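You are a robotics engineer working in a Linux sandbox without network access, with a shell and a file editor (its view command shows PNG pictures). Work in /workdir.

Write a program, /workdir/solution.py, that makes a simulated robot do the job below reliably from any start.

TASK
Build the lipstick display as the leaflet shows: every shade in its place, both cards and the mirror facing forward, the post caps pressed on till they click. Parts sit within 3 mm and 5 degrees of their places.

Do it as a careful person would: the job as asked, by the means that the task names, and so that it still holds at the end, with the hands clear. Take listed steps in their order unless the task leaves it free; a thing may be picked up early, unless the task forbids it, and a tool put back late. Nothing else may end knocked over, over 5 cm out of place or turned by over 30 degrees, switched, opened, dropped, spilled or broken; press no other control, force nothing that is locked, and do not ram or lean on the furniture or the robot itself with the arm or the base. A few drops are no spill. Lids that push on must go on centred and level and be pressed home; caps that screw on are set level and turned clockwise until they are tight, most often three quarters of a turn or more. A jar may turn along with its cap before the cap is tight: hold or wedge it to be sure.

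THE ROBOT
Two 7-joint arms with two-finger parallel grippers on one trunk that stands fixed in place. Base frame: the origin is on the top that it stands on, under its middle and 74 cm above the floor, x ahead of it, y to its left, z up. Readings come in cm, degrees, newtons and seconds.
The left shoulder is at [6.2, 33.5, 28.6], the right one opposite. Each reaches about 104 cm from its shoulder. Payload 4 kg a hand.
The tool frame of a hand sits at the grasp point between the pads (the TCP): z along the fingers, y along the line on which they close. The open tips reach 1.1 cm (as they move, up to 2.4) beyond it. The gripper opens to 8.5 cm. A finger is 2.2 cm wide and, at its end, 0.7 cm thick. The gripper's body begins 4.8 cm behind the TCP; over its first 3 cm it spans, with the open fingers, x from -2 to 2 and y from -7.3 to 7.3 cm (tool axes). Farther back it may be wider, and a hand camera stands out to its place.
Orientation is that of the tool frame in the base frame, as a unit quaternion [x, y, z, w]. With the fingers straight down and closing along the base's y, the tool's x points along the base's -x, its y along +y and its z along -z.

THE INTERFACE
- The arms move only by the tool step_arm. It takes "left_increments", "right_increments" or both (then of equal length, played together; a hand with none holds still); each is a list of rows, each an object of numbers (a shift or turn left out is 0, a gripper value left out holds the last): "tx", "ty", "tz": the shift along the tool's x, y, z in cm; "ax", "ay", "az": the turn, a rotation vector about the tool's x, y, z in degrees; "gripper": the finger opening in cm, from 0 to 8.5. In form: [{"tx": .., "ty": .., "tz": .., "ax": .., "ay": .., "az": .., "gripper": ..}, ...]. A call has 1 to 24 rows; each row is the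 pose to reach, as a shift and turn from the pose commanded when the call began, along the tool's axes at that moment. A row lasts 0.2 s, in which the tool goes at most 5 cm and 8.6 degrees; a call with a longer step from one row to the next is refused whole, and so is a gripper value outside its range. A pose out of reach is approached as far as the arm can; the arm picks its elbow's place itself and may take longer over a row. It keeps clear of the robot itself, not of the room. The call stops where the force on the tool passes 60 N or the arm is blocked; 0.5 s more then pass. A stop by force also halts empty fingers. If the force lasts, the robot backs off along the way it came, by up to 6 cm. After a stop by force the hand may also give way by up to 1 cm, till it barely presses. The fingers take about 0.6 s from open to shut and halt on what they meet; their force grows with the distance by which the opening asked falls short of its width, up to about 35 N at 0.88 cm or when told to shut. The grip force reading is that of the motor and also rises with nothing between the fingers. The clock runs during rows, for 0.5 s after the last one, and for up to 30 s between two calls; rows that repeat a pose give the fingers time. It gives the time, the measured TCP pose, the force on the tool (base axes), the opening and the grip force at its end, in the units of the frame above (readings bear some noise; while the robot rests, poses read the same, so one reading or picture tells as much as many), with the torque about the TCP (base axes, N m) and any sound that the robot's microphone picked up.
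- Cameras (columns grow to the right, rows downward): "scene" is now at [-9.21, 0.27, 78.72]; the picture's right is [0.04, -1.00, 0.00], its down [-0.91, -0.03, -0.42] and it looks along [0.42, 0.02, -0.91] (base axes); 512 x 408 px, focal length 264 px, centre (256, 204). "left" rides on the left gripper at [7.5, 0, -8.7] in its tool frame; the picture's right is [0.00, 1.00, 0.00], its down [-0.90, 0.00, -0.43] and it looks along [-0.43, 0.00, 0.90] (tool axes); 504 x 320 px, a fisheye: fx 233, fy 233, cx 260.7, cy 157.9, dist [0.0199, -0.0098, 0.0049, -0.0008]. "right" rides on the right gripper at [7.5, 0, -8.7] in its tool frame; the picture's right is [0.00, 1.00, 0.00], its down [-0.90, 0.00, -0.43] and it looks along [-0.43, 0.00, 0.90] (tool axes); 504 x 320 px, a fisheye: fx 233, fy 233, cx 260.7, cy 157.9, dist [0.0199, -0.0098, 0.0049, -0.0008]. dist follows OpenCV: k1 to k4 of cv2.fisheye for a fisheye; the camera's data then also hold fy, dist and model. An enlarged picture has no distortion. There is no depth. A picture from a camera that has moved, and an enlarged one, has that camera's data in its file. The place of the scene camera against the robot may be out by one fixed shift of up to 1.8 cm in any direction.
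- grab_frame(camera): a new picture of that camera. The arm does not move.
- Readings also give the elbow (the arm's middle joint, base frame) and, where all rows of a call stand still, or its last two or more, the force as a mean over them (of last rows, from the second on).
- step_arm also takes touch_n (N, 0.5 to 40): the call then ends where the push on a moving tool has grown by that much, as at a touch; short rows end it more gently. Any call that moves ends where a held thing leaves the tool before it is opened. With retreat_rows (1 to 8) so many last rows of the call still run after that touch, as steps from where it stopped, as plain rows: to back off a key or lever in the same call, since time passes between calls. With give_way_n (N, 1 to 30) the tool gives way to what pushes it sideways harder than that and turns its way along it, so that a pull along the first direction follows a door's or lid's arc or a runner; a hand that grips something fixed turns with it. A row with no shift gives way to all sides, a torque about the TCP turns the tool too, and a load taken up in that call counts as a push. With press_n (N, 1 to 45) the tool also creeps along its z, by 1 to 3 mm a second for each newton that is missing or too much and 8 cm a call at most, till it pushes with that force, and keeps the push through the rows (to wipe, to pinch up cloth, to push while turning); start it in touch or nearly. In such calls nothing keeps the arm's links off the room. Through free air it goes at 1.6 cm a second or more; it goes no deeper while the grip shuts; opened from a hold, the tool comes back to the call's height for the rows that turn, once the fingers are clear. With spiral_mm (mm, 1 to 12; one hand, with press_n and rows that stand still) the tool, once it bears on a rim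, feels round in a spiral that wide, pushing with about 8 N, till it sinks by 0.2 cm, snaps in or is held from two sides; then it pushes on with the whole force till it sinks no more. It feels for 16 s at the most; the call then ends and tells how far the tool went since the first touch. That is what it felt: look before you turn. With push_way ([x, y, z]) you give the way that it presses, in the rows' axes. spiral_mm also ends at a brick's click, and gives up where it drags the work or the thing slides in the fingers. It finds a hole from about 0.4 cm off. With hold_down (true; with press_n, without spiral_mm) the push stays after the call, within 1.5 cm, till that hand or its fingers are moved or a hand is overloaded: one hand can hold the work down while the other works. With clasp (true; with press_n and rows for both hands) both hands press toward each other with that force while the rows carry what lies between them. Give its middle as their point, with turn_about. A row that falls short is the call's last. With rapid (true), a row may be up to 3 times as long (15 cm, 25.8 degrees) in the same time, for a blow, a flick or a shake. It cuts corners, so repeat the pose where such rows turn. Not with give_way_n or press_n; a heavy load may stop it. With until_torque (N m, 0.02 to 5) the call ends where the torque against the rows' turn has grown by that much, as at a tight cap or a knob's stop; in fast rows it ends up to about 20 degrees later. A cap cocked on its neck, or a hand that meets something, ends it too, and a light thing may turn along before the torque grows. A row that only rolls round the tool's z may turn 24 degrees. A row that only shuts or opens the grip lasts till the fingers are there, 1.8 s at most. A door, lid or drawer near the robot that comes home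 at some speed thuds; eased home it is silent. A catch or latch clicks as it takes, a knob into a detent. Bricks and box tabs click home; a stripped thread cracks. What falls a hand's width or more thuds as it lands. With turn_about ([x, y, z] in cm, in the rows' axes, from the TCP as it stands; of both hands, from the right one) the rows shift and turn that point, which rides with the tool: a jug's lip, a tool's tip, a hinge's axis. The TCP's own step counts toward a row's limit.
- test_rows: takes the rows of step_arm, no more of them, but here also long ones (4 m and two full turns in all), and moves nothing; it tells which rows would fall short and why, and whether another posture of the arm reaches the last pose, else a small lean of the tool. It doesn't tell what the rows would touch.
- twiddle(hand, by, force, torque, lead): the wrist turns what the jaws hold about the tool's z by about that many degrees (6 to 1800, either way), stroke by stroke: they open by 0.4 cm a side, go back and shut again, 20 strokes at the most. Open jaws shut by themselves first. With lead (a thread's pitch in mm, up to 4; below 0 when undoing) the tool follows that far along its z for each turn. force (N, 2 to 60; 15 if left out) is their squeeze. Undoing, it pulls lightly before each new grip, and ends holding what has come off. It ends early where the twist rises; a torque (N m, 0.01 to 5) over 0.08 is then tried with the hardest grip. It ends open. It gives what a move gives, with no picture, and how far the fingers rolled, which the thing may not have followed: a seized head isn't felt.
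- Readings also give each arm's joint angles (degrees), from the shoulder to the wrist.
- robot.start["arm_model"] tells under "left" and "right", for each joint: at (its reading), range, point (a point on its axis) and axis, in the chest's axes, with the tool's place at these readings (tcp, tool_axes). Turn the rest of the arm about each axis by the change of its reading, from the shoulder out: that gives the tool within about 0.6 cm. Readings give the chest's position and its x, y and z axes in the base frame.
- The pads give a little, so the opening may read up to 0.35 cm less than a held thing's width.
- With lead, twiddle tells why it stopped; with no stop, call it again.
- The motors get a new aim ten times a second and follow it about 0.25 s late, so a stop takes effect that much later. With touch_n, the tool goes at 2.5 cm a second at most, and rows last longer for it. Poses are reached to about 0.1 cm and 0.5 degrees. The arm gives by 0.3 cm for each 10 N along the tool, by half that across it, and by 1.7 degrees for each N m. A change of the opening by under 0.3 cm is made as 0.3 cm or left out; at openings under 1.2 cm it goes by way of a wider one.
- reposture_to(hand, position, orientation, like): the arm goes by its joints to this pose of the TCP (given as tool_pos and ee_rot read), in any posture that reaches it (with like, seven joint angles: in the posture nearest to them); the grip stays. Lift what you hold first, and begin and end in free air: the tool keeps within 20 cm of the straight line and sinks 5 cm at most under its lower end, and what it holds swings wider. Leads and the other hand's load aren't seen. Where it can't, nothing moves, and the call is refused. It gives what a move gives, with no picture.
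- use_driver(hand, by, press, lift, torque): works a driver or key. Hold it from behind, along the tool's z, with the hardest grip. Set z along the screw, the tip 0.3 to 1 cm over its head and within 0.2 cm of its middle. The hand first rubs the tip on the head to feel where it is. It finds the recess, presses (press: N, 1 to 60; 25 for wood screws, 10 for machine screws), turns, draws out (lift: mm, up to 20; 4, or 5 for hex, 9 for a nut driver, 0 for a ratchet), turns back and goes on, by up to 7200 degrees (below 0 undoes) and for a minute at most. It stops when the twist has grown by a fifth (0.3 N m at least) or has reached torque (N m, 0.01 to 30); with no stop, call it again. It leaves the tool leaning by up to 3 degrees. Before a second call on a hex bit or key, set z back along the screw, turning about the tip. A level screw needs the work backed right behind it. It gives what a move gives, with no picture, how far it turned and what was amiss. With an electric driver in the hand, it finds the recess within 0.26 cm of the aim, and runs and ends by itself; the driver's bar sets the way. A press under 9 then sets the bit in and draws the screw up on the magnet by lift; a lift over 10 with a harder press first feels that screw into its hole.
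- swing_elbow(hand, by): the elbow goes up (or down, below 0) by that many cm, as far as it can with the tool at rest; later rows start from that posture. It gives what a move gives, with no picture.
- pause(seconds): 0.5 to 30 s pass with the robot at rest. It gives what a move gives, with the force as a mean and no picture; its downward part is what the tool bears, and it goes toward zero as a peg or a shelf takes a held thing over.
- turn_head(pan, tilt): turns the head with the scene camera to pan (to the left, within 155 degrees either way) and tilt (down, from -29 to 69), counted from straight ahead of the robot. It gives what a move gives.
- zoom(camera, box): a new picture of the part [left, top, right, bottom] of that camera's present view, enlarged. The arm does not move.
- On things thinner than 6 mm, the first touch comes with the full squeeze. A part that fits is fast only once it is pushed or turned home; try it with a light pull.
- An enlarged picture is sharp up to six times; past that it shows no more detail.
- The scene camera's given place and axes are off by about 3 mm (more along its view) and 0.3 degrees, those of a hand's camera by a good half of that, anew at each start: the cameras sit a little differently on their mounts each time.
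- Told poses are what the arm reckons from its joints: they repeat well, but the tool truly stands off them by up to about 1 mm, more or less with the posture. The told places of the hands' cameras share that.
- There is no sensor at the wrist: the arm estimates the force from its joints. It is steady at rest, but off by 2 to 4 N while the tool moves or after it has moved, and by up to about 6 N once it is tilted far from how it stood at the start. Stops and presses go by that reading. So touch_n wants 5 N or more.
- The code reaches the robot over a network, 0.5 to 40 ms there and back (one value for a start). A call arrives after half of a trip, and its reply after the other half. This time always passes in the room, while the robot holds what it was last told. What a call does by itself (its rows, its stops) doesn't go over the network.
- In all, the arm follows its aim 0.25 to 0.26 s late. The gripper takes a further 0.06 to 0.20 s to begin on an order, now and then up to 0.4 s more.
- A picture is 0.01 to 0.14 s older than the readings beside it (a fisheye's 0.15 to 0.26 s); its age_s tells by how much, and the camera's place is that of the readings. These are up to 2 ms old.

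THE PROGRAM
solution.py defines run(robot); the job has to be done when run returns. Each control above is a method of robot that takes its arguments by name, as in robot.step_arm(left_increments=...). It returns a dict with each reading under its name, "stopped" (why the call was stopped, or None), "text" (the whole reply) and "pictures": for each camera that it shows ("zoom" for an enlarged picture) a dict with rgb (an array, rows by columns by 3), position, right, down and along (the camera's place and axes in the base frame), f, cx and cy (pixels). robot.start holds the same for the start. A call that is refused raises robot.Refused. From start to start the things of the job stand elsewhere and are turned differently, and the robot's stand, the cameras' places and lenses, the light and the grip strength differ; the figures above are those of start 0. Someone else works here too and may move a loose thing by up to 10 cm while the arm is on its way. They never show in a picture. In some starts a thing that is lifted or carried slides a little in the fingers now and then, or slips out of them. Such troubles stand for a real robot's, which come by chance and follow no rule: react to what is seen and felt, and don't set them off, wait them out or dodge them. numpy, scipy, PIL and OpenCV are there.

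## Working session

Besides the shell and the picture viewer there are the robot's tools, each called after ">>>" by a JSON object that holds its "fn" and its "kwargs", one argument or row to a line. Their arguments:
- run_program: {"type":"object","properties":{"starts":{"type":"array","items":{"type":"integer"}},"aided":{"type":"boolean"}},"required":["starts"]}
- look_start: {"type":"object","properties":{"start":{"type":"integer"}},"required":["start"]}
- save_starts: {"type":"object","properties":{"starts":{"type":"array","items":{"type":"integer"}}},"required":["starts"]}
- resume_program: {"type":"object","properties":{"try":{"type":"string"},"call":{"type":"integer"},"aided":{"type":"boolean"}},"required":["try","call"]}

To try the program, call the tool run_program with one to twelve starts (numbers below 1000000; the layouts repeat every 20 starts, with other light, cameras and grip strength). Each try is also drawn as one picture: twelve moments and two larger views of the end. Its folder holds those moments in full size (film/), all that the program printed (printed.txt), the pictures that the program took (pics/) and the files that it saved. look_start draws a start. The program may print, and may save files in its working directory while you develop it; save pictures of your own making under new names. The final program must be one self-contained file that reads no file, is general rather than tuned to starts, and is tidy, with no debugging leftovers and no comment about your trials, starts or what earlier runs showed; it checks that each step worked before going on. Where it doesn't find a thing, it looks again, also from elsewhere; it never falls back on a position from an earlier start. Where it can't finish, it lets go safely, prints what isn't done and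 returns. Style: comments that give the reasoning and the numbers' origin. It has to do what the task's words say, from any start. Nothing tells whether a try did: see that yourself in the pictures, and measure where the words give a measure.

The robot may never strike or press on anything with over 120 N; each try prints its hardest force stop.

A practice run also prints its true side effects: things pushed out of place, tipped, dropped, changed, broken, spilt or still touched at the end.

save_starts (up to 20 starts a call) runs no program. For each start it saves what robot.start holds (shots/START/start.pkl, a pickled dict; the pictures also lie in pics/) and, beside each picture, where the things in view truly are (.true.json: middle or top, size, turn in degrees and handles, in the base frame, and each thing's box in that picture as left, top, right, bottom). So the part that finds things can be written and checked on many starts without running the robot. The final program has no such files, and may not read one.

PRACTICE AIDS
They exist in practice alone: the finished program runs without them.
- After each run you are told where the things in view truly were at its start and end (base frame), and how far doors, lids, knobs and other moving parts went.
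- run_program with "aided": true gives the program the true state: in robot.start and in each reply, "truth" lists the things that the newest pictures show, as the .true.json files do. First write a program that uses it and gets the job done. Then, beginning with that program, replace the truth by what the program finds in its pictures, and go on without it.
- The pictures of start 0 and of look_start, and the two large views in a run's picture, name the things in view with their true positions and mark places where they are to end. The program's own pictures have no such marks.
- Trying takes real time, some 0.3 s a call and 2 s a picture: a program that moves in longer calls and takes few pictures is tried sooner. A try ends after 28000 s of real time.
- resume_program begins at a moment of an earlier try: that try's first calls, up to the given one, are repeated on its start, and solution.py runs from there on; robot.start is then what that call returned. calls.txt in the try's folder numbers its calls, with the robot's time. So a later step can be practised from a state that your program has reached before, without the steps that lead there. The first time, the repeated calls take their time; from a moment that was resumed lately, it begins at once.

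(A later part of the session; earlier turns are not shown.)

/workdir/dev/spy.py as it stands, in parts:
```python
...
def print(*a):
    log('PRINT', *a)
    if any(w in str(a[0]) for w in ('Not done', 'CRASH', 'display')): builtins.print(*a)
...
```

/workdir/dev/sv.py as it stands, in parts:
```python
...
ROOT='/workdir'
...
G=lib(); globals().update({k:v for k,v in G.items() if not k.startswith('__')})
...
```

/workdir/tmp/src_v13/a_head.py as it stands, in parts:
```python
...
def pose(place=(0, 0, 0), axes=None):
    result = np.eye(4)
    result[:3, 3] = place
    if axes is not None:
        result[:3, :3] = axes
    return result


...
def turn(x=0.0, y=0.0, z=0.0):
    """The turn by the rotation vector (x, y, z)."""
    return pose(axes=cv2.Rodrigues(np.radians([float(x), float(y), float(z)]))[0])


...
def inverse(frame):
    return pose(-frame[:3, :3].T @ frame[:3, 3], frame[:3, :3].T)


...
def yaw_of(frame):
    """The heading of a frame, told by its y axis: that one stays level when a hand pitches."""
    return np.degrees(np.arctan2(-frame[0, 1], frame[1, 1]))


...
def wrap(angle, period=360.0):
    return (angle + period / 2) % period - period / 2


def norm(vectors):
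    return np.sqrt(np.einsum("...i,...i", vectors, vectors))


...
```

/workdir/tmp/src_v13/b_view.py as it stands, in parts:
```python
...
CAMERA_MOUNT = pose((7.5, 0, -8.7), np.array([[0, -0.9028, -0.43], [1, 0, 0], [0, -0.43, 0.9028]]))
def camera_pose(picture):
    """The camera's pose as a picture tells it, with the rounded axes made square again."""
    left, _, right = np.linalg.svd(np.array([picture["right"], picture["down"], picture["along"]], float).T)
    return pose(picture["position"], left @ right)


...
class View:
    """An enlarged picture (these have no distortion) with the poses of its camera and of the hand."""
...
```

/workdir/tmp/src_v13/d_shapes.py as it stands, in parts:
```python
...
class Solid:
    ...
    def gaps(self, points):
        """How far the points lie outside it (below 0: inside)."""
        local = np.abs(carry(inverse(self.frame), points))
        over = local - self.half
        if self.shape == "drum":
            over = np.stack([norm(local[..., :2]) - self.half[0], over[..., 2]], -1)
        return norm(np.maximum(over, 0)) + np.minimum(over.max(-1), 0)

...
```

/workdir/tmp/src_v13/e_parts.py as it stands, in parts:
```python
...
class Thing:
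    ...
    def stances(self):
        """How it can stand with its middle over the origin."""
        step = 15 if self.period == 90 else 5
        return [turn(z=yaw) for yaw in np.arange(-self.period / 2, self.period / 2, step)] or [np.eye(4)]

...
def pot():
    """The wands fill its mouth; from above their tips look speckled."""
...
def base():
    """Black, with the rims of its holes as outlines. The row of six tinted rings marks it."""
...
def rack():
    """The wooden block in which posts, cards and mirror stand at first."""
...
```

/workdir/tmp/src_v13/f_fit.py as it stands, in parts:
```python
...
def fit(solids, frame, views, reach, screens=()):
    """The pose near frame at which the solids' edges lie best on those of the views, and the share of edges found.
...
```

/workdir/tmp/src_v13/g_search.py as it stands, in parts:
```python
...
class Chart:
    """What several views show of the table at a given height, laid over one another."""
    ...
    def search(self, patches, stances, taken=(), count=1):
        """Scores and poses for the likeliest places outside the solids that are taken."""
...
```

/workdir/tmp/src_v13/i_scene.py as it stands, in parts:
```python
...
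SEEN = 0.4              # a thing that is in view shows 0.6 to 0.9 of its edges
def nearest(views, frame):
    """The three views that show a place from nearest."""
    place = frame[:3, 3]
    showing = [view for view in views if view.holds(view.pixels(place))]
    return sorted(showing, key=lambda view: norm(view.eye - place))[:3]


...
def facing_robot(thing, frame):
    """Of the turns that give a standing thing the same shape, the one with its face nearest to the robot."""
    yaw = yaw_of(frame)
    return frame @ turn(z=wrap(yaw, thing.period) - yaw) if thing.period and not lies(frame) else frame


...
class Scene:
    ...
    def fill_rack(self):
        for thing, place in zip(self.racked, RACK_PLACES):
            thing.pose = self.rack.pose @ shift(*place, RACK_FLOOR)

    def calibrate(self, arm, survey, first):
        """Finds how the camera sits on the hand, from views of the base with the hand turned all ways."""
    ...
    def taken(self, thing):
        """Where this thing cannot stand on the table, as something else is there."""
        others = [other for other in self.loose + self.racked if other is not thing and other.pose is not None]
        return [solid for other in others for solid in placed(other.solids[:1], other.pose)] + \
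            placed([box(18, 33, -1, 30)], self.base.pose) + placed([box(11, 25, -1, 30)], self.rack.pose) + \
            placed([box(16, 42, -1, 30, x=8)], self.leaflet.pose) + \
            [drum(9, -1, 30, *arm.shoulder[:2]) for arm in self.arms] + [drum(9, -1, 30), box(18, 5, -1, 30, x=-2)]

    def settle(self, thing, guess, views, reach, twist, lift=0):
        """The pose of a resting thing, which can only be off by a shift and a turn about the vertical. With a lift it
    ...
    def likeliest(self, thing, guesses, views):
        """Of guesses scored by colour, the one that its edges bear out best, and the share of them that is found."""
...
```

```bash
cd /workdir && cat src/c_arm.py; ls runs/061_start57/pics/*.png | sed 's/.*\///' | sort -n | head -60 | tr '\n' ' '; cat runs/061_start57/pics/218_zoom.json
```

```text
# ---------------------------------------------------------------------------------------------------------------------
# An arm
# ---------------------------------------------------------------------------------------------------------------------

WIDE = 8.5      # the gripper's widest opening
NARROW = 1.3    # to an opening under 1.2 cm the fingers go by way of a wider one
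TOUCH = 6       # the force reading wanders by up to 4 N
ROW_KEYS = ("tx", "ty", "tz", "ax", "ay", "az")
ROWS_A_CALL = 24
MISHAPS = ("out of reach", "leant on something")        # a reply may tell of these though the call was not stopped
# Link lengths, from the joint axes in arm_model.
UPPER_ARM, FOREARM, WRIST_TO_TCP = 42.08, 31.43, 30.95
REACH = UPPER_ARM + FOREARM - 3.5       # nearer to straight, the elbow has to move fast
FOLDED = 24.3                           # from shoulder to wrist at the elbow's limit of 145 degrees


def wrist_of(hand):
    return hand[:3, 3] - WRIST_TO_TCP * hand[:3, 2]


class Arm:
    """Moves one hand by poses in the base frame and takes its pictures."""

    def __init__(self, robot, side):
        self.robot, self.side = robot, side
        self.lens = robot.start["pictures"][side]
        model = robot.start["arm_model"][side]
        self.shoulder = np.array(robot.start["chest position"]) + (*model["point"][0][:2], model["point"][1][2])
        self.sign = 1 if side == "left" else -1
        self.mount = CAMERA_MOUNT       # where the camera truly sits; calibrate() finds it
        self.offset = np.zeros(3)       # from the places that this arm tells to the frame that both arms share
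        self.bias = np.zeros(3)         # from the told TCP to the TCP that the told camera place stands for
        self.clicks = 0                 # how many clicks were heard while it moved
        self.obstacles = []             # solids so tall that the forearm may meet them
        self.note(robot.start)
        self.aim = self.pose            # the commanded pose: rows run along its axes

    def note(self, reply):
        self.reply = reply
        self.clicks += reply["text"].count("snap")
        self.told = pose(self.reading("tool_pos"), Rotation.from_quat(self.reading("ee_rot")).as_matrix())
        return reply

    def reading(self, name):
        return np.array(self.reply[f"{self.side}_{name}"], float)

    @property
    def pose(self):
        return shift(*self.offset + self.bias) @ self.told

    @property
    def width(self):
        return float(self.reading("grip_width"))

    def call(self, name, **arguments):
        try:
            return getattr(self.robot, name)(**arguments)
        except self.robot.Refused as refusal:
            raise Trouble(f"{name} was refused: {refusal}") from None

    def rest(self, seconds=0.5):
        return self.note(self.call("pause", seconds=seconds))

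    def rows(self, poses, start, grip=None):
        """Rows that take the hand from start through the poses. They count from the commanded pose, so the small gap
        between that and the measured pose is made up for."""
        result, turned = [], np.zeros(3)
        for goal in poses:
            short = turn_of(inverse(start) @ goal)      # past half a turn, the long way round is the one that is meant
            turned = min((short + laps * 360 * unit(short) for laps in (0, -1, 1)), key=lambda way: norm(way - turned))
            numbers = np.r_[self.aim[:3, :3].T @ (goal[:3, 3] - start[:3, 3]), turned]
            result.append(dict(zip(ROW_KEYS, map(float, numbers)), **({} if grip is None else {"gripper": grip})))
        return result

    def follow(self, way, step=4.0, grip=None, **options):
        """Runs straight from pose to pose in rows of at most step cm; returns why it ended early, or None."""
        start, poses = self.pose, []
        for last, goal in zip([start] + list(way), way):
            count = max(int(np.ceil(rows_apart(last, goal, step) - 1e-6)), 1)
            poses += [between(last, goal, (i + 1) / count) for i in range(count)]
        for first in range(0, len(poses), ROWS_A_CALL):
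            batch = poses[first:first + ROWS_A_CALL]
            rows = self.rows(batch, start, grip)
            self.note(self.call("step_arm", **{f"{self.side}_increments": rows}, **options))
            self.aim = self.aim @ inverse(start) @ batch[-1]
            if norm(turn_of(inverse(self.aim) @ self.pose)) > 1.0:      # twice what the arm's accuracy explains
                self.aim = self.pose
            if reason := next((words for words in MISHAPS if words in self.reply["text"]), self.reply["stopped"]):
                return reason
            start = batch[-1]
        return None

    def touch(self, goal, step=0.1, force=TOUCH):
        """Goes toward the goal till it meets something; tells whether it did. The force counts from the beginning of a
        call, so the whole way has to fit into one."""
        step = max(step, norm((goal - self.pose)[:3, 3]) / ROWS_A_CALL)
        return "force" in (self.follow([goal], step=step, touch_n=force) or "")

    def squeeze(self, opening):
        self.follow([self.pose], grip=opening)

    def press(self, force, step=(0, 0, 0)):
        """Pushes straight down with this force for 1.6 s or more, while it shifts by the step at 1 cm/s."""
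        way = [shift(*np.multiply(step, (i + 1) / 8)) @ self.pose for i in range(8)]
        self.follow(way, step=0.2, press_n=force, push_way=(-UP @ self.aim[:3, :3]).tolist())

    def reaches(self, way):
        """Whether the robot says that the hand can pass through these poses from where it stands."""
        way = [self.pose] + list(way)
        while len(way) > ROWS_A_CALL + 1:       # the poses that lie closest together are left out first
            del way[1 + np.argmin([rows_apart(*pair) for pair in zip(way, way[2:])])]
        try:
            answer = self.call("test_rows", **{f"{self.side}_increments": self.rows(way[1:], way[0])})
        except Trouble:     # too many turns in all
            return False
        return "fall short" not in answer["text"]

    def raise_elbow(self):
        """With the upper arm upright, the first and third joint share an axis and drift apart in a swing. Past a
        quarter turn that would flip the shoulder, so it is undone early, which hardly moves the hand."""
        self.note(self.call("swing_elbow", hand=self.side, by=10))
        joints, hand = self.reading("joint angles"), self.pose
        if abs(joints[2]) > 30:
            if abs(joints[2]) > 90:     # to flip back, the hand swings wide
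                self.follow([shift(z=np.clip(self.headroom(hand), 0, 25)) @ hand], step=2.5)
            first = -self.sign * bearing_of(wrist_of(hand) - self.shoulder)
            like = first, joints[1] * np.cos(np.radians(joints[2])), 0, joints[3], 0, joints[5], joints[6]
            self.note(self.call("reposture_to", hand=self.side, position=self.reading("tool_pos").tolist(),
                                orientation=self.reading("ee_rot").tolist(), like=list(map(float, like))))
            self.aim = self.pose

    def headroom(self, hand):
        """How far the hand can rise from this pose before the arm is nearly straight."""
        to_wrist = wrist_of(hand) - self.shoulder
        return np.sqrt(max((REACH - 0.5) ** 2 - norm(to_wrist[:2]) ** 2, 0)) - to_wrist[2]

    def wrist_turn(self, hand):
        """How far the last joint stands from the middle of its range with the elbow up; None if out of reach."""
        to_wrist = wrist_of(hand) - self.shoulder
        reach = norm(to_wrist)
        # The first joint ends 5 degrees short of straight back, so the wrist has to keep 12 degrees from there.
        if not FOLDED + 0.5 < reach < REACH or norm(to_wrist[:2]) < 10 or abs(bearing_of(to_wrist)) > 168:
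            return None
        along, aside = unit(to_wrist), unit(cross(UP, to_wrist))
        cosine = (UPPER_ARM ** 2 + reach ** 2 - FOREARM ** 2) / (2 * UPPER_ARM * reach)
        forearm = unit(to_wrist - UPPER_ARM * (cosine * along + np.sqrt(1 - cosine ** 2) * cross(along, aside)))
        hinge = cross(forearm, hand[:3, 2])
        # A wrist that is nearly straight has to spin for a small lean, and it bends by 117 degrees at the most.
        if hinge @ aside < 0.15 or forearm @ hand[:3, 2] < np.cos(np.radians(110)):
            return None
        axis = wrist_of(hand) - np.outer(np.linspace(0, FOREARM, 8), forearm)
        if any(solid.gaps(axis).min() < 7 for solid in self.obstacles):     # the forearm's radius is 4.5 cm
            return None
        return np.degrees(np.arctan2(hinge @ hand[:3, 0], -hinge @ hand[:3, 1]))

    def swing(self, start, goal):
        """Poses that lead round the shoulder from start to goal and keep the first and last joint in range."""
        def polar(hand, wrist_turn):
            place, first_joint = hand[:3, 3] - self.shoulder, bearing_of(wrist_of(hand) - self.shoulder)
            bearing, yaw = first_joint, first_joint + 180 + wrist_turn
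            bearing, yaw = bearing + wrap(bearing_of(place) - bearing), yaw + wrap(yaw_of(hand) - yaw)
            return np.r_[bearing, norm(place[:2]), hand[2, 3], yaw, turn_of(inverse(fingers_down(yaw)) @ hand)]

        here = norm(start[:2, 3] - self.pose[:2, 3]) < 1 and norm(turn_of(inverse(start) @ self.pose)) < 5
        first = polar(start, -self.sign * self.reading("joint angles")[6] if here else self.wrist_turn(start) or 0)
        change = polar(goal, self.wrist_turn(goal) or 0) - first
        length = norm([np.radians(change[0]) * (first[1] + max(change[1], 0)), change[1], change[2]])
        count = int(max(length / 3.8, norm(change[3:]) / 7.5)) + 1      # each step is just short of a full row
        return [shift(*self.shoulder[:2]) @ turn(z=bearing) @ shift(radius, 0, z) @ fingers_down(yaw - bearing)
                @ turn(*lean)
                for bearing, radius, z, yaw, *lean in first + np.outer(np.arange(1, count + 1) / count, change)]

    def look(self, points):
        """An enlarged picture that holds the points, as far as the camera sees them."""
        pixels = fisheye_pixels(self.lens, carry(inverse(self.pose @ self.mount), points))
        low, high = pixels.min(0), pixels.max(0)
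        return self.zoom(*low, *high)

    def look_round(self):
        """Two enlarged pictures that together show what lies under and beside the camera."""
        return [self.zoom(80, 2, 272, 192), self.zoom(249, 2, 441, 192)]

    def zoom(self, *box):
        size = np.array(self.lens["rgb"].shape[1::-1])
        low, high = np.clip(box[:2], 0, size), np.clip(box[2:], 0, size)
        half = np.maximum(high - low, size[0] / 6) / 2      # more than six times shows no more detail
        middle = np.clip((low + high) / 2, half, size - half)
        box = [int(round(edge)) for edge in (*middle - half, *middle + half)]
        picture = self.call("zoom", camera=self.side, box=box)["pictures"]["zoom"]
        # The camera's data have more digits than the tool's reading, so the hand's pose is taken from them.
        told = camera_pose(picture) @ inverse(CAMERA_MOUNT)
        self.bias = told[:3, 3] - self.told[:3, 3]
        self.told[:3, :3] = told[:3, :3]
        return View(picture, self.pose @ self.mount, self.pose, self.width)

000_left.png 000_right.png 000_scene.png 021_zoom.png 022_zoom.png 033_zoom.png 034_zoom.png 041_zoom.png 042_zoom.png 051_zoom.png 052_zoom.png 061_zoom.png 062_zoom.png 071_zoom.png 072_zoom.png 080_zoom.png 081_zoom.png 098_zoom.png 099_zoom.png 107_zoom.png 108_zoom.png 116_zoom.png 117_zoom.png 125_zoom.png 126_zoom.png 135_zoom.png 136_zoom.png 145_zoom.png 146_zoom.png 154_zoom.png 155_zoom.png 164_zoom.png 173_zoom.png 183_zoom.png 192_zoom.png 200_zoom.png 209_zoom.png 218_zoom.png 226_zoom.png 246_zoom.png 254_zoom.png 263_zoom.png 271_zoom.png 280_zoom.png 288_zoom.png 297_zoom.png 305_zoom.png 315_zoom.png 320_zoom.png 324_zoom.png 334_zoom.png 337_zoom.png 338_zoom.png 344_zoom.png 349_zoom.png 359_zoom.png 363_zoom.png 368_zoom.png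 379_zoom.png 382_zoom.png {"position": [33.13, 4.59, 28.66], "right": [1.0, -0.0039, 0.0003], "down": [-0.0037, -0.9017, 0.4325], "along": [-0.0014, -0.4325, -0.9017], "f": 485.4, "cx": 253.7, "cy": 405.0, "age_s": 0.201}
```

```bash
cd /workdir && cat dev/sv.py; echo ----; cat dev/sweeps.py; echo ----; cat dev/det3.py; echo ---; cat dev/resume.py; echo; sed -n 46,110p src/j_handler.py; nproc
```

```text
import pickle,glob,sys,os,json
import numpy as np, cv2
from PIL import Image
ROOT='/workdir'
def lib():
    g={}
    for f in sorted(glob.glob(ROOT+'/src/*.py')):
        exec(compile(open(f).read(),f,'exec'),g)
    return g
G=lib(); globals().update({k:v for k,v in G.items() if not k.startswith('__')})
def unpack(d):
    v=View.__new__(View); v.__dict__=dict(d); v.likenesses={}; return v
def survey(n):
    f=glob.glob(f'{ROOT}/runs/0{"09" if n<10 else "10"}_start{n}/survey.pkl')[0]
    d=pickle.load(open(f,'rb')); T=[]
    for s,v,t in d:
        for o in t or []:
            if not any(o['name']==p['name'] and np.hypot(*np.subtract(o['centre'],p['centre'])[:2])<.5 for p in T): T.append(o)
    return [(s,unpack(v)) for s,v,t in d],T
def u8(im): return np.clip(im,0,255).astype('uint8')
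def save(im,f): Image.fromarray(u8(im)).save(ROOT+'/tmp/'+f)
def tile(ims,cols,scale=1):
    ims=[cv2.resize(u8(i),None,fx=scale,fy=scale,interpolation=cv2.INTER_AREA if scale<1 else cv2.INTER_CUBIC) for i in ims]
    h=max(i.shape[0] for i in ims); w=max(i.shape[1] for i in ims); cols=min(cols,len(ims))
    W=np.zeros((h*((len(ims)+cols-1)//cols),w*cols,3),'uint8')
    for j,i in enumerate(ims):
        if i.ndim==2: i=np.dstack([i]*3)
        W[(j//cols)*h:(j//cols)*h+i.shape[0],(j%cols)*w:(j%cols)*w+i.shape[1]]=i
    return W
def draw(v,solids,frame,scale=2,im=None,col=(0,255,0),gain=1,screens=(),crop=False):
    if im is None: im=cv2.resize(u8(255*(np.clip(v.rgb/255*gain,0,1))**.75),None,fx=scale,fy=scale,interpolation=cv2.INTER_CUBIC)
    e=Edges(v,solids,frame,.1,screens)
    for p in e.pixels:
        cv2.circle(im,tuple((((p+.5)*scale-.5)*16).astype(int)),14,col,-1,cv2.LINE_AA,4)
    if crop and len(e.pixels):
        lo=np.maximum((e.pixels.min(0)*scale-crop).astype(int),0); hi=(e.pixels.max(0)*scale+crop).astype(int)
        im=im[lo[1]:hi[1],lo[0]:hi[0]]
    return im
def rect(v,frame,x0,x1,y0,y1,z,res):
    xs=x1-(np.arange(int(round((x1-x0)/res)))+.5)*res; ys=y1-(np.arange(int(round((y1-y0)/res)))+.5)*res
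    X,Y=np.meshgrid(xs,ys,indexing='ij')
    return cv2.remap(v.rgb,v.pixels(carry(frame,np.stack([X,Y,np.full_like(X,z)],-1))).astype('float32'),None,cv2.INTER_CUBIC)
np.set_printoptions(precision=3,suppress=True,linewidth=160)
----
# rebuild the sweeps of a run from its pictures
from sv import *
import re
def load_sweeps(run):
    d=f'{ROOT}/runs/{run}'; log=open(d+'/log.txt').read(); cal={}
    for m in re.finditer(r'CAL (\w+) \[(.*?)\] \[(.*?)\] offset \[(.*?)\]',log):
        a,b,c=(np.array(x.split(),float) for x in m.groups()[1:]); cal[m.group(1)]=(np.r_[a,b],c)
    P=sorted((int(os.path.basename(f).split('_')[0]),f) for f in glob.glob(d+'/pics/*_zoom.json')); V=[]
    for n,f in P:
        j=json.load(open(f)); hand=camera_pose(j)@inverse(CAMERA_MOUNT)
        if abs(hand[2,3]-36)<.6: V.append((n,f,j,hand))
    out=[]
    for i in range(len(V)-27):
        if norm(V[i][3][:2,3]-(2,57))<1 and norm(V[i+1][3][:2,3]-(2,57))<1 and norm(V[i+27][3][:2,3]-(10,-12))<1:
            def mk(i=i):
                vs=[]
                for k,(n,f,j,hand) in enumerate(V[i:i+28]):
                    x,o=cal['left' if k<14 else 'right']; j=dict(j,rgb=np.array(Image.open(f[:-4]+'png').convert('RGB')))
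                    vs.append(View(j,shift(*o)@moved(camera_pose(j),x),shift(*o)@hand,8.5))
                return vs
            ids=[(int(a),int(b)) for a,b in re.findall(r'\[(\d+) \d+s\] IDENT#(\d+)',log)]
            nxt=[b for a,b in ids if a>V[i+27][0]]
            out.append((V[i][0],mk,pickle.load(open(f'{d}/id{nxt[0]}.pkl','rb')) if nxt else None))
    return out
if __name__=='__main__':
    for s in (1,2,8):
        print(s,[(n,d and d['name']) for n,mk,d in load_sweeps(f'026_start{s}')])
----
from sv import *
import time
yaws=lambda a,b,s:[turn(z=y) for y in np.arange(a,b,s)]
ims=[]
for n in map(int,sys.argv[2:]):
    t0=time.time()
    V,T=survey(n); views=[v for s,v in V]
    big=pickle.load(open(f'../tmp/big{n}.pkl','rb'))
    taken=placed([box(18,33,-1,10)],big['base'])+placed([box(13,27,-1,18)],big['rack'])+placed([box(16,42,-1,30,x=8)],big['leaflet'])
    taken+=[drum(10,-1,30,6.2,s*33.5) for s in (1,-1)]+[drum(10,-1,30),box(18,5,-1,30,x=-2)]
    C=Chart(views,(-14,-72),(74,76)); line=f'{n}: '; res={}
    for th in [riser()]+[gloss(s) for s in GLOSS_SHADES]+[lipstick(s) for s in LIPSTICK_SHADES]+[pot(),cap()]:
        st=yaws(0,th.period,15 if th.period==90 else 5) if th.period else [np.eye(4)]
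        k=2 if 'cap' in th.name else 1
        f=C.search(th,st,taken,count=k+1)
        t=[o for o in T if o['name'].replace(' tester','')==th.name]
        e=norm(f[0][1][:2,3]-t[0]['centre'][:2]) if t else -1
        line+=th.name[:2]+th.name.split()[1][0]+' '+'/'.join(f'{s:.2f}'[1:] for s,_ in f)+('' if e<.6 else f' ERR{e:.1f}')+' '
        for j in range(k):
            taken+=placed(th.solids[:1],f[j][1]); res[th.name+str(j)]=f[j][1]
            if not t:
                c=f[j][1][:3,3]+[0,0,3]
                v=min([v for v in views if v.holds(v.pixels(c),15)],key=lambda v:abs(norm((v.eye-c)[:2])-10)); u=v.pixels(c).astype(int)
                ims.append(np.pad(v.rgb,((30,30),(30,30),(0,0)))[u[1]:u[1]+60,u[0]:u[0]+60])
    pickle.dump(res,open(f'../tmp/small{n}.pkl','wb'))
    print(line,round(time.time()-t0,1))
save(tile(ims,30),sys.argv[1])
---

# resumes from a saved state: FROM = (run folder, call)
def survey(self):
    folder = f'/workdir/runs/{FROM[0]}'; s = pickle.load(open(f'{folder}/state{FROM[1]}.pkl', 'rb')); v = pickle.load(open(f'{folder}/views.pkl', 'rb'))
    for t, p in zip(self.things, s['poses']): t.pose = p
    self.done = {self.things[i] for i in s['done']}
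    for a, d in zip(self.arms, s['arms']):
        a.__dict__.update(d); a.obstacles = placed(self.leaflet.solids, self.leaflet.pose)
        if a.side == s['working']: self.working = a
    def unpack(d):
        w = View.__new__(View); w.__dict__ = dict(d); w.likenesses = {}; return w
    self.first_views, self.bare, self.table = [unpack(d) for d in v['views']], v['bare'], v['table']
Scene.survey = survey
_init = Arm.__init__
def init(self, robot, side):
    import glob
    st = next(st for f in sorted(glob.glob('/workdir/runs/*_' + FROM[0].split('_')[1] + '/start.pkl')) for st in [pickle.load(open(f, 'rb'))] if 'arm_model' in st and 'scene' in st['pictures'])
    now = robot.start
    class R: start = {**st, **{k: v for k, v in now.items() if k != 'pictures'}}
    _init(self, R, side); self.robot = robot
Arm.__init__ = init

    def take(self, thing, plan):
        """Comes down on a thing in stages with a look at each, since it may be moved while the arm is on its way."""
        arm, grasp = plan.arm, plan.spin @ plan.grasp.hand
        rises = hovers(thing, thing.pose @ grasp, plan.opening)
        self.travel(arm, shift(z=rises[0]) @ thing.pose @ grasp, plan.opening)
        for last, rise in zip([None] + rises, rises):
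            if last:
                self.move(arm, [shift(z=last) @ thing.pose @ grasp])
                self.move(arm, [shift(z=rise) @ thing.pose @ grasp], step=0.5, touch_n=8)
            reach = 0.3 if last or thing not in self.loose else 0.7
            twist = 1 if thing not in self.loose else 3 if last or thing.period != 90 else 10
            self.look_again(arm, thing, reach, twist)
        self.move(arm, [thing.pose @ grasp])
        arm.squeeze(0)
        arm.rest()
        width, view = arm.width, self.look_at(arm, thing, thing.pose)
        found, quality = self.settle(thing, thing.pose, [view], 0.15, 0)
        if abs(width - plan.grasp.width) > 0.2 or quality < SEEN:
            arm.squeeze(plan.opening)
            raise Lost(f"the fingers closed to {width:.1f} cm, not on the {thing.name}", thing.pose)
        self.hold = Hold(arm, thing, inverse(view.hand) @ found @ plan.spin, width, [found @ plan.spin])
        thing.pose = None
        self.move(arm, [shift(z=3) @ arm.pose], step=0.6)

    def regard(self):
        """Looks how the held thing sits now, since it can slide down between the pads and swing about them. Tells
        whether it is seen there; a card, edge-on, counts as seen."""
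        hold = self.hold
        self.check_hold()
        view, screens = self.look_at(hold.arm, hold.thing, hold.pose), self.screens()
        pads = level(view.hand @ shift(z=finger_reach(hold.width) - 0.9)) @ turn(z=yaw_of(view.hand))
        sits = inverse(pads) @ hold.pose
        solids = placed(hold.thing.solids, sits)
        slide, swing = hold.thing.slack
        reach = (0, 0.1, slide / 12, 0.3, swing / 10, 0.2)
        found, quality = fit(solids, pads, [view], reach, screens)
        for drop in (0, 2)[:1 + (hold.overlap > 2.5)] if slide else ():
            slid, _ = fit(solids, shift(z=-drop) @ pads, [view], (0, 0, slide, 0, swing, 0), screens)
            slid, better = fit(solids, slid, [view], reach, screens)
            if better > quality + 0.02 + 0.08 * drop:       # in doubt it has not moved
                found, quality = slid, better
        if quality > SEEN:
            hold.grip = inverse(view.hand) @ found @ sits
        return quality > SEEN or hold.thing.flat

    def sight(self, place, depth, holders):
        """The place as this hand's camera sees it from here; each posture has its own error of up to 1 mm."""
        if not holders:
            return place
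        hold, frame = self.hold, level(place)
        foot = hold.thing.corners[:, :2].max(0)
        view = hold.arm.look(carry(place, lattice(*np.outer(foot + 4, (1, -1)), [depth])))
        solids = [solid for holder in holders for solid in placed(holder.solids, inverse(frame) @ holder.pose)]
        found, quality = fit(solids, frame, [view], (0.2, 0.2, 0, 0, 0, 0.2 * (foot.max() > 5)),
                             self.screens(*holders) + placed(hold.thing.solids, hold.pose))
        return found @ inverse(frame) @ place if quality > 0.5 else place

    def overhang(self):
        """How far along itself the held card's end is off. That end is the first step in colour along the top edge: it
        measures 4 or more in the smooth picture, and shade on the card stays under 1.3. NaN if it is not seen."""
        hold, steps = self.hold, np.arange(-1.5, 1.5, 0.02)
        view = self.look_at(hold.arm, hold.thing, hold.pose, 1.5)
        side, (_, end, top) = np.sign(carry(inverse(hold.pose), view.eye)[1]), hold.thing.corners.max(0)
        pixels = view.pixels(carry(hold.pose, lattice([0], side * (end + steps), [top])))
        colours = sample(view.smooth, pixels[None])[0]
2
```

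```bash
cd /workdir/dev && cat > replay.py <<'E'
# redo the survey of a pure run from its pictures
from sv import *
def load(run):
    d=f'{ROOT}/runs/{run}'
    P=sorted((int(os.path.basename(f).split('_')[0]),f) for f in glob.glob(d+'/pics/*_zoom.json'))[:60]; V=[]
    for n,f in P:
        j=json.load(open(f)); j['rgb']=np.array(Image.open(f[:-4]+'png').convert('RGB')); c=camera_pose(j)
        V.append(View(j,c,c@inverse(CAMERA_MOUNT),8.5))
    return V
def scene(run):
    V=load(run); st=pickle.load(open(ROOT+'/shots/0/start.pkl','rb'))
    class R: start=st
    S=Scene(R); views={S.arms[0]:V[:14],S.arms[1]:V[14:28]}
    chart=Chart(V[:28])
    for thing,reach in ((S.base,6),(S.rack,6),(S.leaflet,30)):
        score,thing.pose=chart.search(thing.patches,[turn(z=y) for y in range(-reach,reach+1,2)])[0]
    S.fill_rack()
    rest=V[28:]; cal=list(itertools.takewhile(lambda v:norm(v.hand[:2,3]-S.base.pose[:2,3])<4 and abs(v.hand[2,3]-26)<6.5,rest))
    ys=[wrap(yaw_of(v.hand)-yaw_of(S.base.pose)+1)%360 for v in cal]
    k=next(i for i in range(1,len(cal)) if ys[i]<ys[i-1]-5) if len(cal)!=16 else 8
    for arm,mine in zip(S.arms[::-1],(cal[:k],cal[k:])):
        it=iter(mine); n=[0]
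        arm.look=lambda pts:next(it); S.engage=lambda a:None; S.travel=lambda *a:None
        def can(*a): n[0]+=1; return n[0]<=len(mine)
        S.can_go=can; G['strain']=lambda *a:0; G['clearance']=lambda *a:9
        S.calibrate(arm,views[arm],arm is S.arms[-1])
    views=V[:28]
    S.rack.pose,_=fit(S.rack.solids[:1],S.rack.pose,views,(0.8,0.8,0,0,0,3)); S.fill_rack()
    return S,views
if __name__=='__main__':
    for run in sys.argv[1:]:
        S,views=scene(run); chart=Chart(views); print(run,'base',S.base.pose[:3,3],'rack',S.rack.pose[:3,3])
        for thing in S.loose:
            guesses=chart.search(thing.patches,thing.stances(),S.taken(thing),3)
            found,quality=S.likeliest(thing,guesses,views)
            print(f'  {thing.name:16}',found[:2,3] if found is not None else None,round(quality,2),[(round(s,2),tuple(g[:2,3].round(1).tolist()),round(S.settle(thing,g,nearest(views,g),.6,6)[1],2)) for s,g in guesses])
            thing.pose=facing_robot(thing,found) if quality>SEEN else None
E
time python3 replay.py 061_start57
```

```text
061_start57 base [32.952 -0.932  0.   ] rack [41.981 31.557  0.   ]
  gloss riser      [44.919 49.966] 0.87 [(0.93, (45.0, 49.8), 0.87), (0.56, (41.8, 50.8), 0.49), (0.49, (48.4, 49.0), 0.55)]
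  pink gloss       [ 36.94  -39.862] 0.72 [(0.83, (37.0, -39.8), 0.73), (0.15, (35.0, -29.0), 0.75), (0.12, (36.0, -41.6), 0.31)]
  orange gloss     [ 44.207 -46.252] 0.73 [(0.88, (44.2, -46.2), 0.74), (0.45, (39.4, -24.0), 0.75), (0.14, (18.2, -22.0), 0.35)]
  red gloss        [ 39.6   -23.872] 0.74 [(0.83, (39.6, -23.8), 0.73), (0.11, (38.6, -22.0), 0.25), (0.11, (34.0, -34.2), 0.49)]
  purple gloss     [ 35.005 -28.958] 0.76 [(0.8, (35.0, -29.0), 0.75), (0.09, (30.2, -38.4), 0.59), (0.07, (34.2, -26.0), 0.23)]
  red lipstick     [ 34.109 -34.218] 0.73 [(0.84, (34.0, -34.2), 0.73), (0.11, (33.8, -32.2), 0.37), (0.11, (38.2, -21.4), 0.25)]
  orange lipstick  [ 16.998 -23.19 ] 0.74 [(0.85, (17.0, -23.2), 0.74), (0.19, (18.2, -21.6), 0.34), (0.13, (42.4, -43.4), 0.26)]
  pink lipstick    [ 32.996 -44.148] 0.71 [(0.89, (33.0, -44.0), 0.71), (0.47, (73.4, 4.4), 0.13), (0.46, (73.0, 8.8), 0.25)]
  purple lipstick  [ 30.654 -38.455] 0.69 [(0.74, (30.6, -38.4), 0.69), (0.08, (33.8, -26.0), 0.16), (0.05, (31.8, -25.8), 0.09)]
  beige lipstick   [ 33.025 -51.703] 0.74 [(0.83, (33.0, -51.6), 0.74), (0.18, (54.0, 2.6), 0.77), (0.13, (32.8, -49.6), 0.32)]
  brown lipstick   [54.013  2.556] 0.77 [(0.7, (53.8, 2.6), 0.77), (0.22, (52.0, 1.6), 0.27), (0.2, (50.2, -33.4), 0.47)]
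  wand pot         [47.493  8.798] 0.65 [(0.84, (47.6, 8.6), 0.65), (0.56, (45.6, 8.4), 0.34), (0.49, (69.8, -29.4), 0.0)]
  post cap         [19.406  8.102] 0.66 [(0.86, (19.4, 7.8), 0.66), (0.61, (52.0, 34.4), 0.79), (0.54, (49.8, 9.4), 0.95)]
  post cap         [49.219  8.62 ] 0.95 [(0.61, (52.0, 34.4), 0.79), (0.54, (49.8, 9.4), 0.95), (0.45, (43.8, -67.2), 0.21)]
real	0m30.705s
user	0m43.431s
sys	0m3.108s
```

```bash
cd /workdir/dev && cat > margins.py <<'E'
from replay import *
for run in sys.argv[1:]:
    f=f'{ROOT}/tmp/scene_{run}.pkl'
    try:
        if os.path.exists(f):
            poses,cams=pickle.load(open(f,'rb')); views=load(run)[:28]
            class R: start=pickle.load(open(ROOT+'/shots/0/start.pkl','rb'))
            S=Scene(R)
            for t,p in zip(S.things,poses): t.pose=p
            for v,c in zip(views,cams): v.camera=c
        else:
            S,views=scene(run); pickle.dump(([t.pose for t in S.things],[v.camera for v in views]),open(f,'wb'))
    except Exception as e:
        print(run,'failed',repr(e)); continue
    chart=Chart(views); line=''; 
    for thing in S.loose:
        guesses=chart.search(thing.patches,thing.stances(),S.taken(thing),3)
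        found,quality=S.likeliest(thing,guesses,views)
        al=sorted(((s*S.settle(thing,g,nearest(views,g),.6,15 if thing.period==90 else 6)[1],s,g) for s,g in guesses),key=lambda a:-a[0])
        rival=next((a for a in al[1:] if norm((a[2]-al[0][2])[:2,3])>(5 if 'riser' in thing.name else 1)),None)
        if quality<.55 or (rival and rival[0]>.6*al[0][0] and thing is not S.caps[0]) or thing is S.caps[1]:
            line+=f' | {thing.name} {al[0][0]:.2f}({al[0][1]:.2f}) at {al[0][2][:2,3].round(1)} rival '+(f'{rival[0]:.2f}({rival[1]:.2f}) at {rival[2][:2,3].round(1)}' if rival else '')
        thing.pose=facing_robot(thing,found) if quality>SEEN else None
    gap=min(s.gaps(np.r_[t.pose[:2,3],1]) for t in S.loose if t.pose is not None for s in S.taken(t))
    print(run,f'mingap {float(gap):.1f} pot',S.pot.pose[:2,3].round(1),line,flush=True)
E
cd /workdir/runs; L=$(for d in 02[0-9]_* 03[0-5]_* 056_* 06[01]_*; do n=$(ls $d/pics/*_zoom.png 2>/dev/null | wc -l); [ $n -gt 150 ] && echo $d; done); echo $L | wc -w; echo $L > ../tmp/L; cd ../dev; export OMP_NUM_THREADS=1 OPENBLAS_NUM_THREADS=1; (tr ' ' '\n' < ../tmp/L | xargs -P2 -n4 python3 margins.py > ../tmp/margins.txt 2>&1 &) ; sleep 570; cat ../tmp/margins.txt
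```

```text
43
020_start1 mingap 3.5 pot [26.2 37.1]  | post cap 0.55(0.88) at [16.2  2.2] rival 0.21(0.49) at [ 0.6 51.8]
021_start28 mingap 3.6 pot [57.9 40.1]  | post cap 0.65(0.85) at [8.6 9. ] rival 0.25(0.52) at [61.  39.8]
021_start30 mingap 2.5 pot [13.9 -3.3]  | wand pot 0.50(0.88) at [14.6 -2.8] rival 0.35(0.64) at [13. -4.] | post cap 0.41(0.75) at [46. 16.] rival 0.30(0.43) at [ 50.6 -15. ]
020_start8 mingap 3.6 pot [58.2 39.9]  | post cap 0.59(0.86) at [8.4 8.8] rival 0.21(0.55) at [61.4 40.2]
021_start21 mingap 3.5 pot [26.1 37.3]  | post cap 0.55(0.86) at [16.6  2. ] rival 0.21(0.49) at [ 0.2 52. ]
021_start31 mingap 2.8 pot [56.1 32.1]  | post cap 0.58(0.86) at [19.6 20.6] rival 0.00(0.48) at [ 72.  -38.6]
022_start0 mingap 3.3 pot [20.1 47.5]  | post cap 0.54(0.84) at [20.2  2.8] rival 0.00(0.48) at [ 72.8 -22.4]
021_start26 mingap 3.4 pot [10.2  6.8]  | post cap 0.60(0.85) at [14.8 14.4] rival 0.00(0.50) at [ 72.8 -30.4]
022_start26 mingap 3.4 pot [10.2  6.5]  | post cap 0.59(0.85) at [14.8 14.4] rival 0.00(0.49) at [ 72.8 -30.6]
023_start24 mingap 3.0 pot [ 8.2 20.8]  | post cap 0.54(0.84) at [21.  19.2] rival 0.00(0.52) at [ 71.  -46.4]
022_start28 mingap 3.6 pot [58.2 40.1]  | post cap 0.64(0.86) at [8.6 9. ] rival 0.08(0.53) at [61.6 41. ]
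023_start33 mingap 3.3 pot [45.2 23.8]  | post cap 0.68(0.86) at [21.2 57. ] rival 0.11(0.58) at [47.4 25. ]
022_start4 mingap 3.0 pot [ 8.1 20.8]  | post cap 0.52(0.86) at [21.2 18.8] rival 0.00(0.53) at [ 70.2 -46.2]
023_start35 mingap 2.7 pot [44.4 27.3]  | post cap 0.50(0.85) at [18.8 27.4] rival 0.00(0.49) at [ 66. -51.]
023_start20 mingap 3.3 pot [20.2 47.4]  | post cap 0.53(0.83) at [20.8  2.4] rival 0.00(0.49) at [ 72.8 -22.4]
026_start1 mingap 3.5 pot [25.9 37.1]  | wand pot 0.60(0.87) at [26.6 37.6] rival 0.42(0.65) at [25.4 36. ] | post cap 0.54(0.88) at [16.2  2.2] rival 0.21(0.49) at [ 0.6 51.6]
026_start2 mingap 4.6 pot [ 14.1 -13.3]  | post cap 0.65(0.87) at [13.  16.8] rival 0.00(0.49) at [ 66.  -42.6]
027_start37 mingap 4.1 pot [47.4  8.6]  | post cap 0.49(0.85) at [19.4  7.6] rival 0.22(0.43) at [37.6 18.2]
026_start5 mingap 3.8 pot [27.3 43.7]  | wand pot 0.56(0.88) at [27.8 44.4] rival 0.35(0.68) at [26.2 43.2] | post cap 0.72(0.86) at [ 6.4 48.4] rival 0.22(0.54) at [  0.8 -53. ]
027_start38 mingap 3.9 pot [11.1 -4.6]  | post cap 0.67(0.85) at [ 9.4 18. ] rival 0.14(0.48) at [ 51.4 -17. ]
026_start8 mingap 3.5 pot [58.2 39.9]  | post cap 0.51(0.86) at [8.4 8.8] rival 0.09(0.54) at [61.4 40.2]
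027_start39 mingap 4.1 pot [49.9 14. ]  | post cap 0.60(0.87) at [25.2 40.8] rival 0.52(0.57) at [52.2 14.6]
027_start36 mingap 2.5 pot [30.2 25.8]  | post cap 0.54(0.86) at [19.2  7.6] rival 0.00(0.52) at [ 53.  -57.6]
034_start40 mingap 3.6 pot [20.1 47.3]  | post cap 0.57(0.83) at [20.4  2.8] rival 0.00(0.49) at [ 72.8 -22.2]
034_start41 mingap 3.5 pot [25.9 36.9]  | post cap 0.51(0.86) at [16.8  2. ] rival 0.18(0.48) at [ 0.4 52. ]
035_start45 mingap 3.8 pot [27.1 43.9]  | post cap 0.72(0.89) at [49.4 18.6] rival 0.19(0.50) at [  0.8 -52.8]
034_start42 mingap 4.6 pot [ 13.8 -13.3]  | post cap 0.66(0.83) at [46.4 18. ] rival 0.00(0.51) at [ 65.8 -42.4]
035_start46 mingap 3.4 pot [10.   6.8]  | post cap 0.57(0.86) at [14.4 14.4] rival 0.00(0.50) at [ 56.6 -58.4]
034_start43 mingap 3.3 pot [17.9 32. ]  | post cap 0.63(0.84) at [21.2 45.4] rival 0.00(0.50) at [ 68.2 -22.8]
035_start47 mingap 3.5 pot [49.1 28.5]  | post cap 0.65(0.85) at [ 3.8 43.6] rival 0.34(0.51) at [51.4 28.8]
034_start44 mingap 3.0 pot [ 8.3 20.8]  | post cap 0.55(0.87) at [21.  19.2] rival 0.00(0.52) at [ 70.8 -46.4]
056_start48 mingap 3.6 pot [58.5 40.1]  | wand pot 0.42(0.77) at [58.4 39.8] rival 0.12(0.52) at [ 57.  -67.8] | post cap 0.59(0.84) at [8.6 9.2] rival 0.18(0.51) at [61.8 39.6]
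056_start49 mingap 3.0 pot [47.4 25.4]  | post cap 0.61(0.85) at [ 14.  -11.4] rival 0.06(0.55) at [49.8 26.8]
060_start53 mingap 3.4 pot [45.2 23.8]  | post cap 0.65(0.85) at [21.2 56.8] rival 0.11(0.58) at [47.2 25. ]
```

```bash
cd /workdir && sleep 120; tail -n +35 tmp/margins.txt; pgrep -f margins.py | wc -l; grep -n "def placed" -A6 src/d_shapes.py; grep -n "def gaps" -A14 src/d_shapes.py; grep -n "size" src/e_parts.py | head; grep -n "taken(" src/*.py; cat dev/ed.py
```

```text
056_start50 mingap 2.3 pot [14.3 -3.3]  | post cap 0.57(0.86) at [12.4 11.6] rival 0.31(0.45) at [ 50.8 -15.2]
060_start54 mingap 2.6 pot [27.  15.4]  | wand pot 0.54(0.87) at [26.8 16. ] rival 0.37(0.72) at [27. 14.] | post cap 0.54(0.88) at [21.2  7.8] rival 0.00(0.51) at [ 68.8 -41.2]
056_start51 mingap 2.7 pot [56.  31.8]  | post cap 0.63(0.87) at [19.6 20.4] rival 0.06(0.49) at [58.8 33.2]
060_start55 mingap 2.7 pot [44.4 27.2]  | post cap 0.61(0.86) at [18.6 27.2] rival 0.00(0.50) at [ 65.8 -51.2]
060_start52 mingap 3.0 pot [61.5 13.5]  | wand pot 0.46(0.84) at [61.  14.2] rival 0.00(0.69) at [ 71.8 -51.2] | post cap 0.65(0.87) at [16.4 15.8] rival 0.46(0.59) at [64.6 14.2]
061_start56 mingap 2.5 pot [30.3 26. ]  | post cap 0.51(0.87) at [19.2  7.4] rival 0.08(0.50) at [ 52.8 -57.8]
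061_start57 mingap -0.1 pot [47.5  8.8]  | post cap 0.52(0.54) at [49.8  9.4] rival 0.48(0.61) at [52.  34.4]
061_start58 mingap 3.9 pot [11.1 -4.6]  | post cap 0.67(0.85) at [ 9.2 18. ] rival 0.19(0.48) at [ 51.4 -17. ]
2
110:def placed(solids, frame, grown=0.0):
111-    return [Solid(solid.shape, frame @ solid.frame, solid.half + grown, solid.sharp, solid.bevel) for solid in solids]
31:    def gaps(self, points):
32-        """How far the points lie outside it (below 0: inside)."""
33-        local = np.abs(carry(inverse(self.frame), points))
34-        over = local - self.half
35-        if self.shape == "drum":
36-            over = np.stack([norm(local[..., :2]) - self.half[0], over[..., 2]], -1)
37-        return norm(np.maximum(over, 0)) + np.minimum(over.max(-1), 0)
38-
39-    def hides(self, points, eye):
40-        """Which points it hides from the eye. It is taken a little thinner, so that it does not hide its own edges."""
41-        half = self.half - 0.04 - 0.3 * self.bevel
42-        if half.min() <= 0:
43-            return np.zeros(len(points), bool)
44-        start = carry(inverse(self.frame), points)
45-        way = carry(inverse(self.frame), eye) - start + 1e-9
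111:    def size(self):
116:        return self.size[0] < 0.5
src/i_scene.py:185:            guesses = chart.search(thing.patches, thing.stances(), self.taken(thing), 3)
src/i_scene.py:232:    def taken(self, thing):
src/i_scene.py:356:            yield from (frame[:2, 3] for _, frame in chart.search(thing.patches, thing.stances(), self.taken(thing), 3))
def edit(p,*pairs):
    p='/workdir/'+p; s=open(p).read()
    for a,b in zip(pairs[::2],pairs[1::2]):
        assert a in s,(p,a)
        s=s.replace(a,b)
    open(p,'w').write(s)
def span(p,first,after,new):
    p='/workdir/'+p; s=open(p).read(); a=s.index(first); b=s.index(after,a+1) if after else len(s)
    open(p,'w').write(s[:a]+new+s[b:])
```

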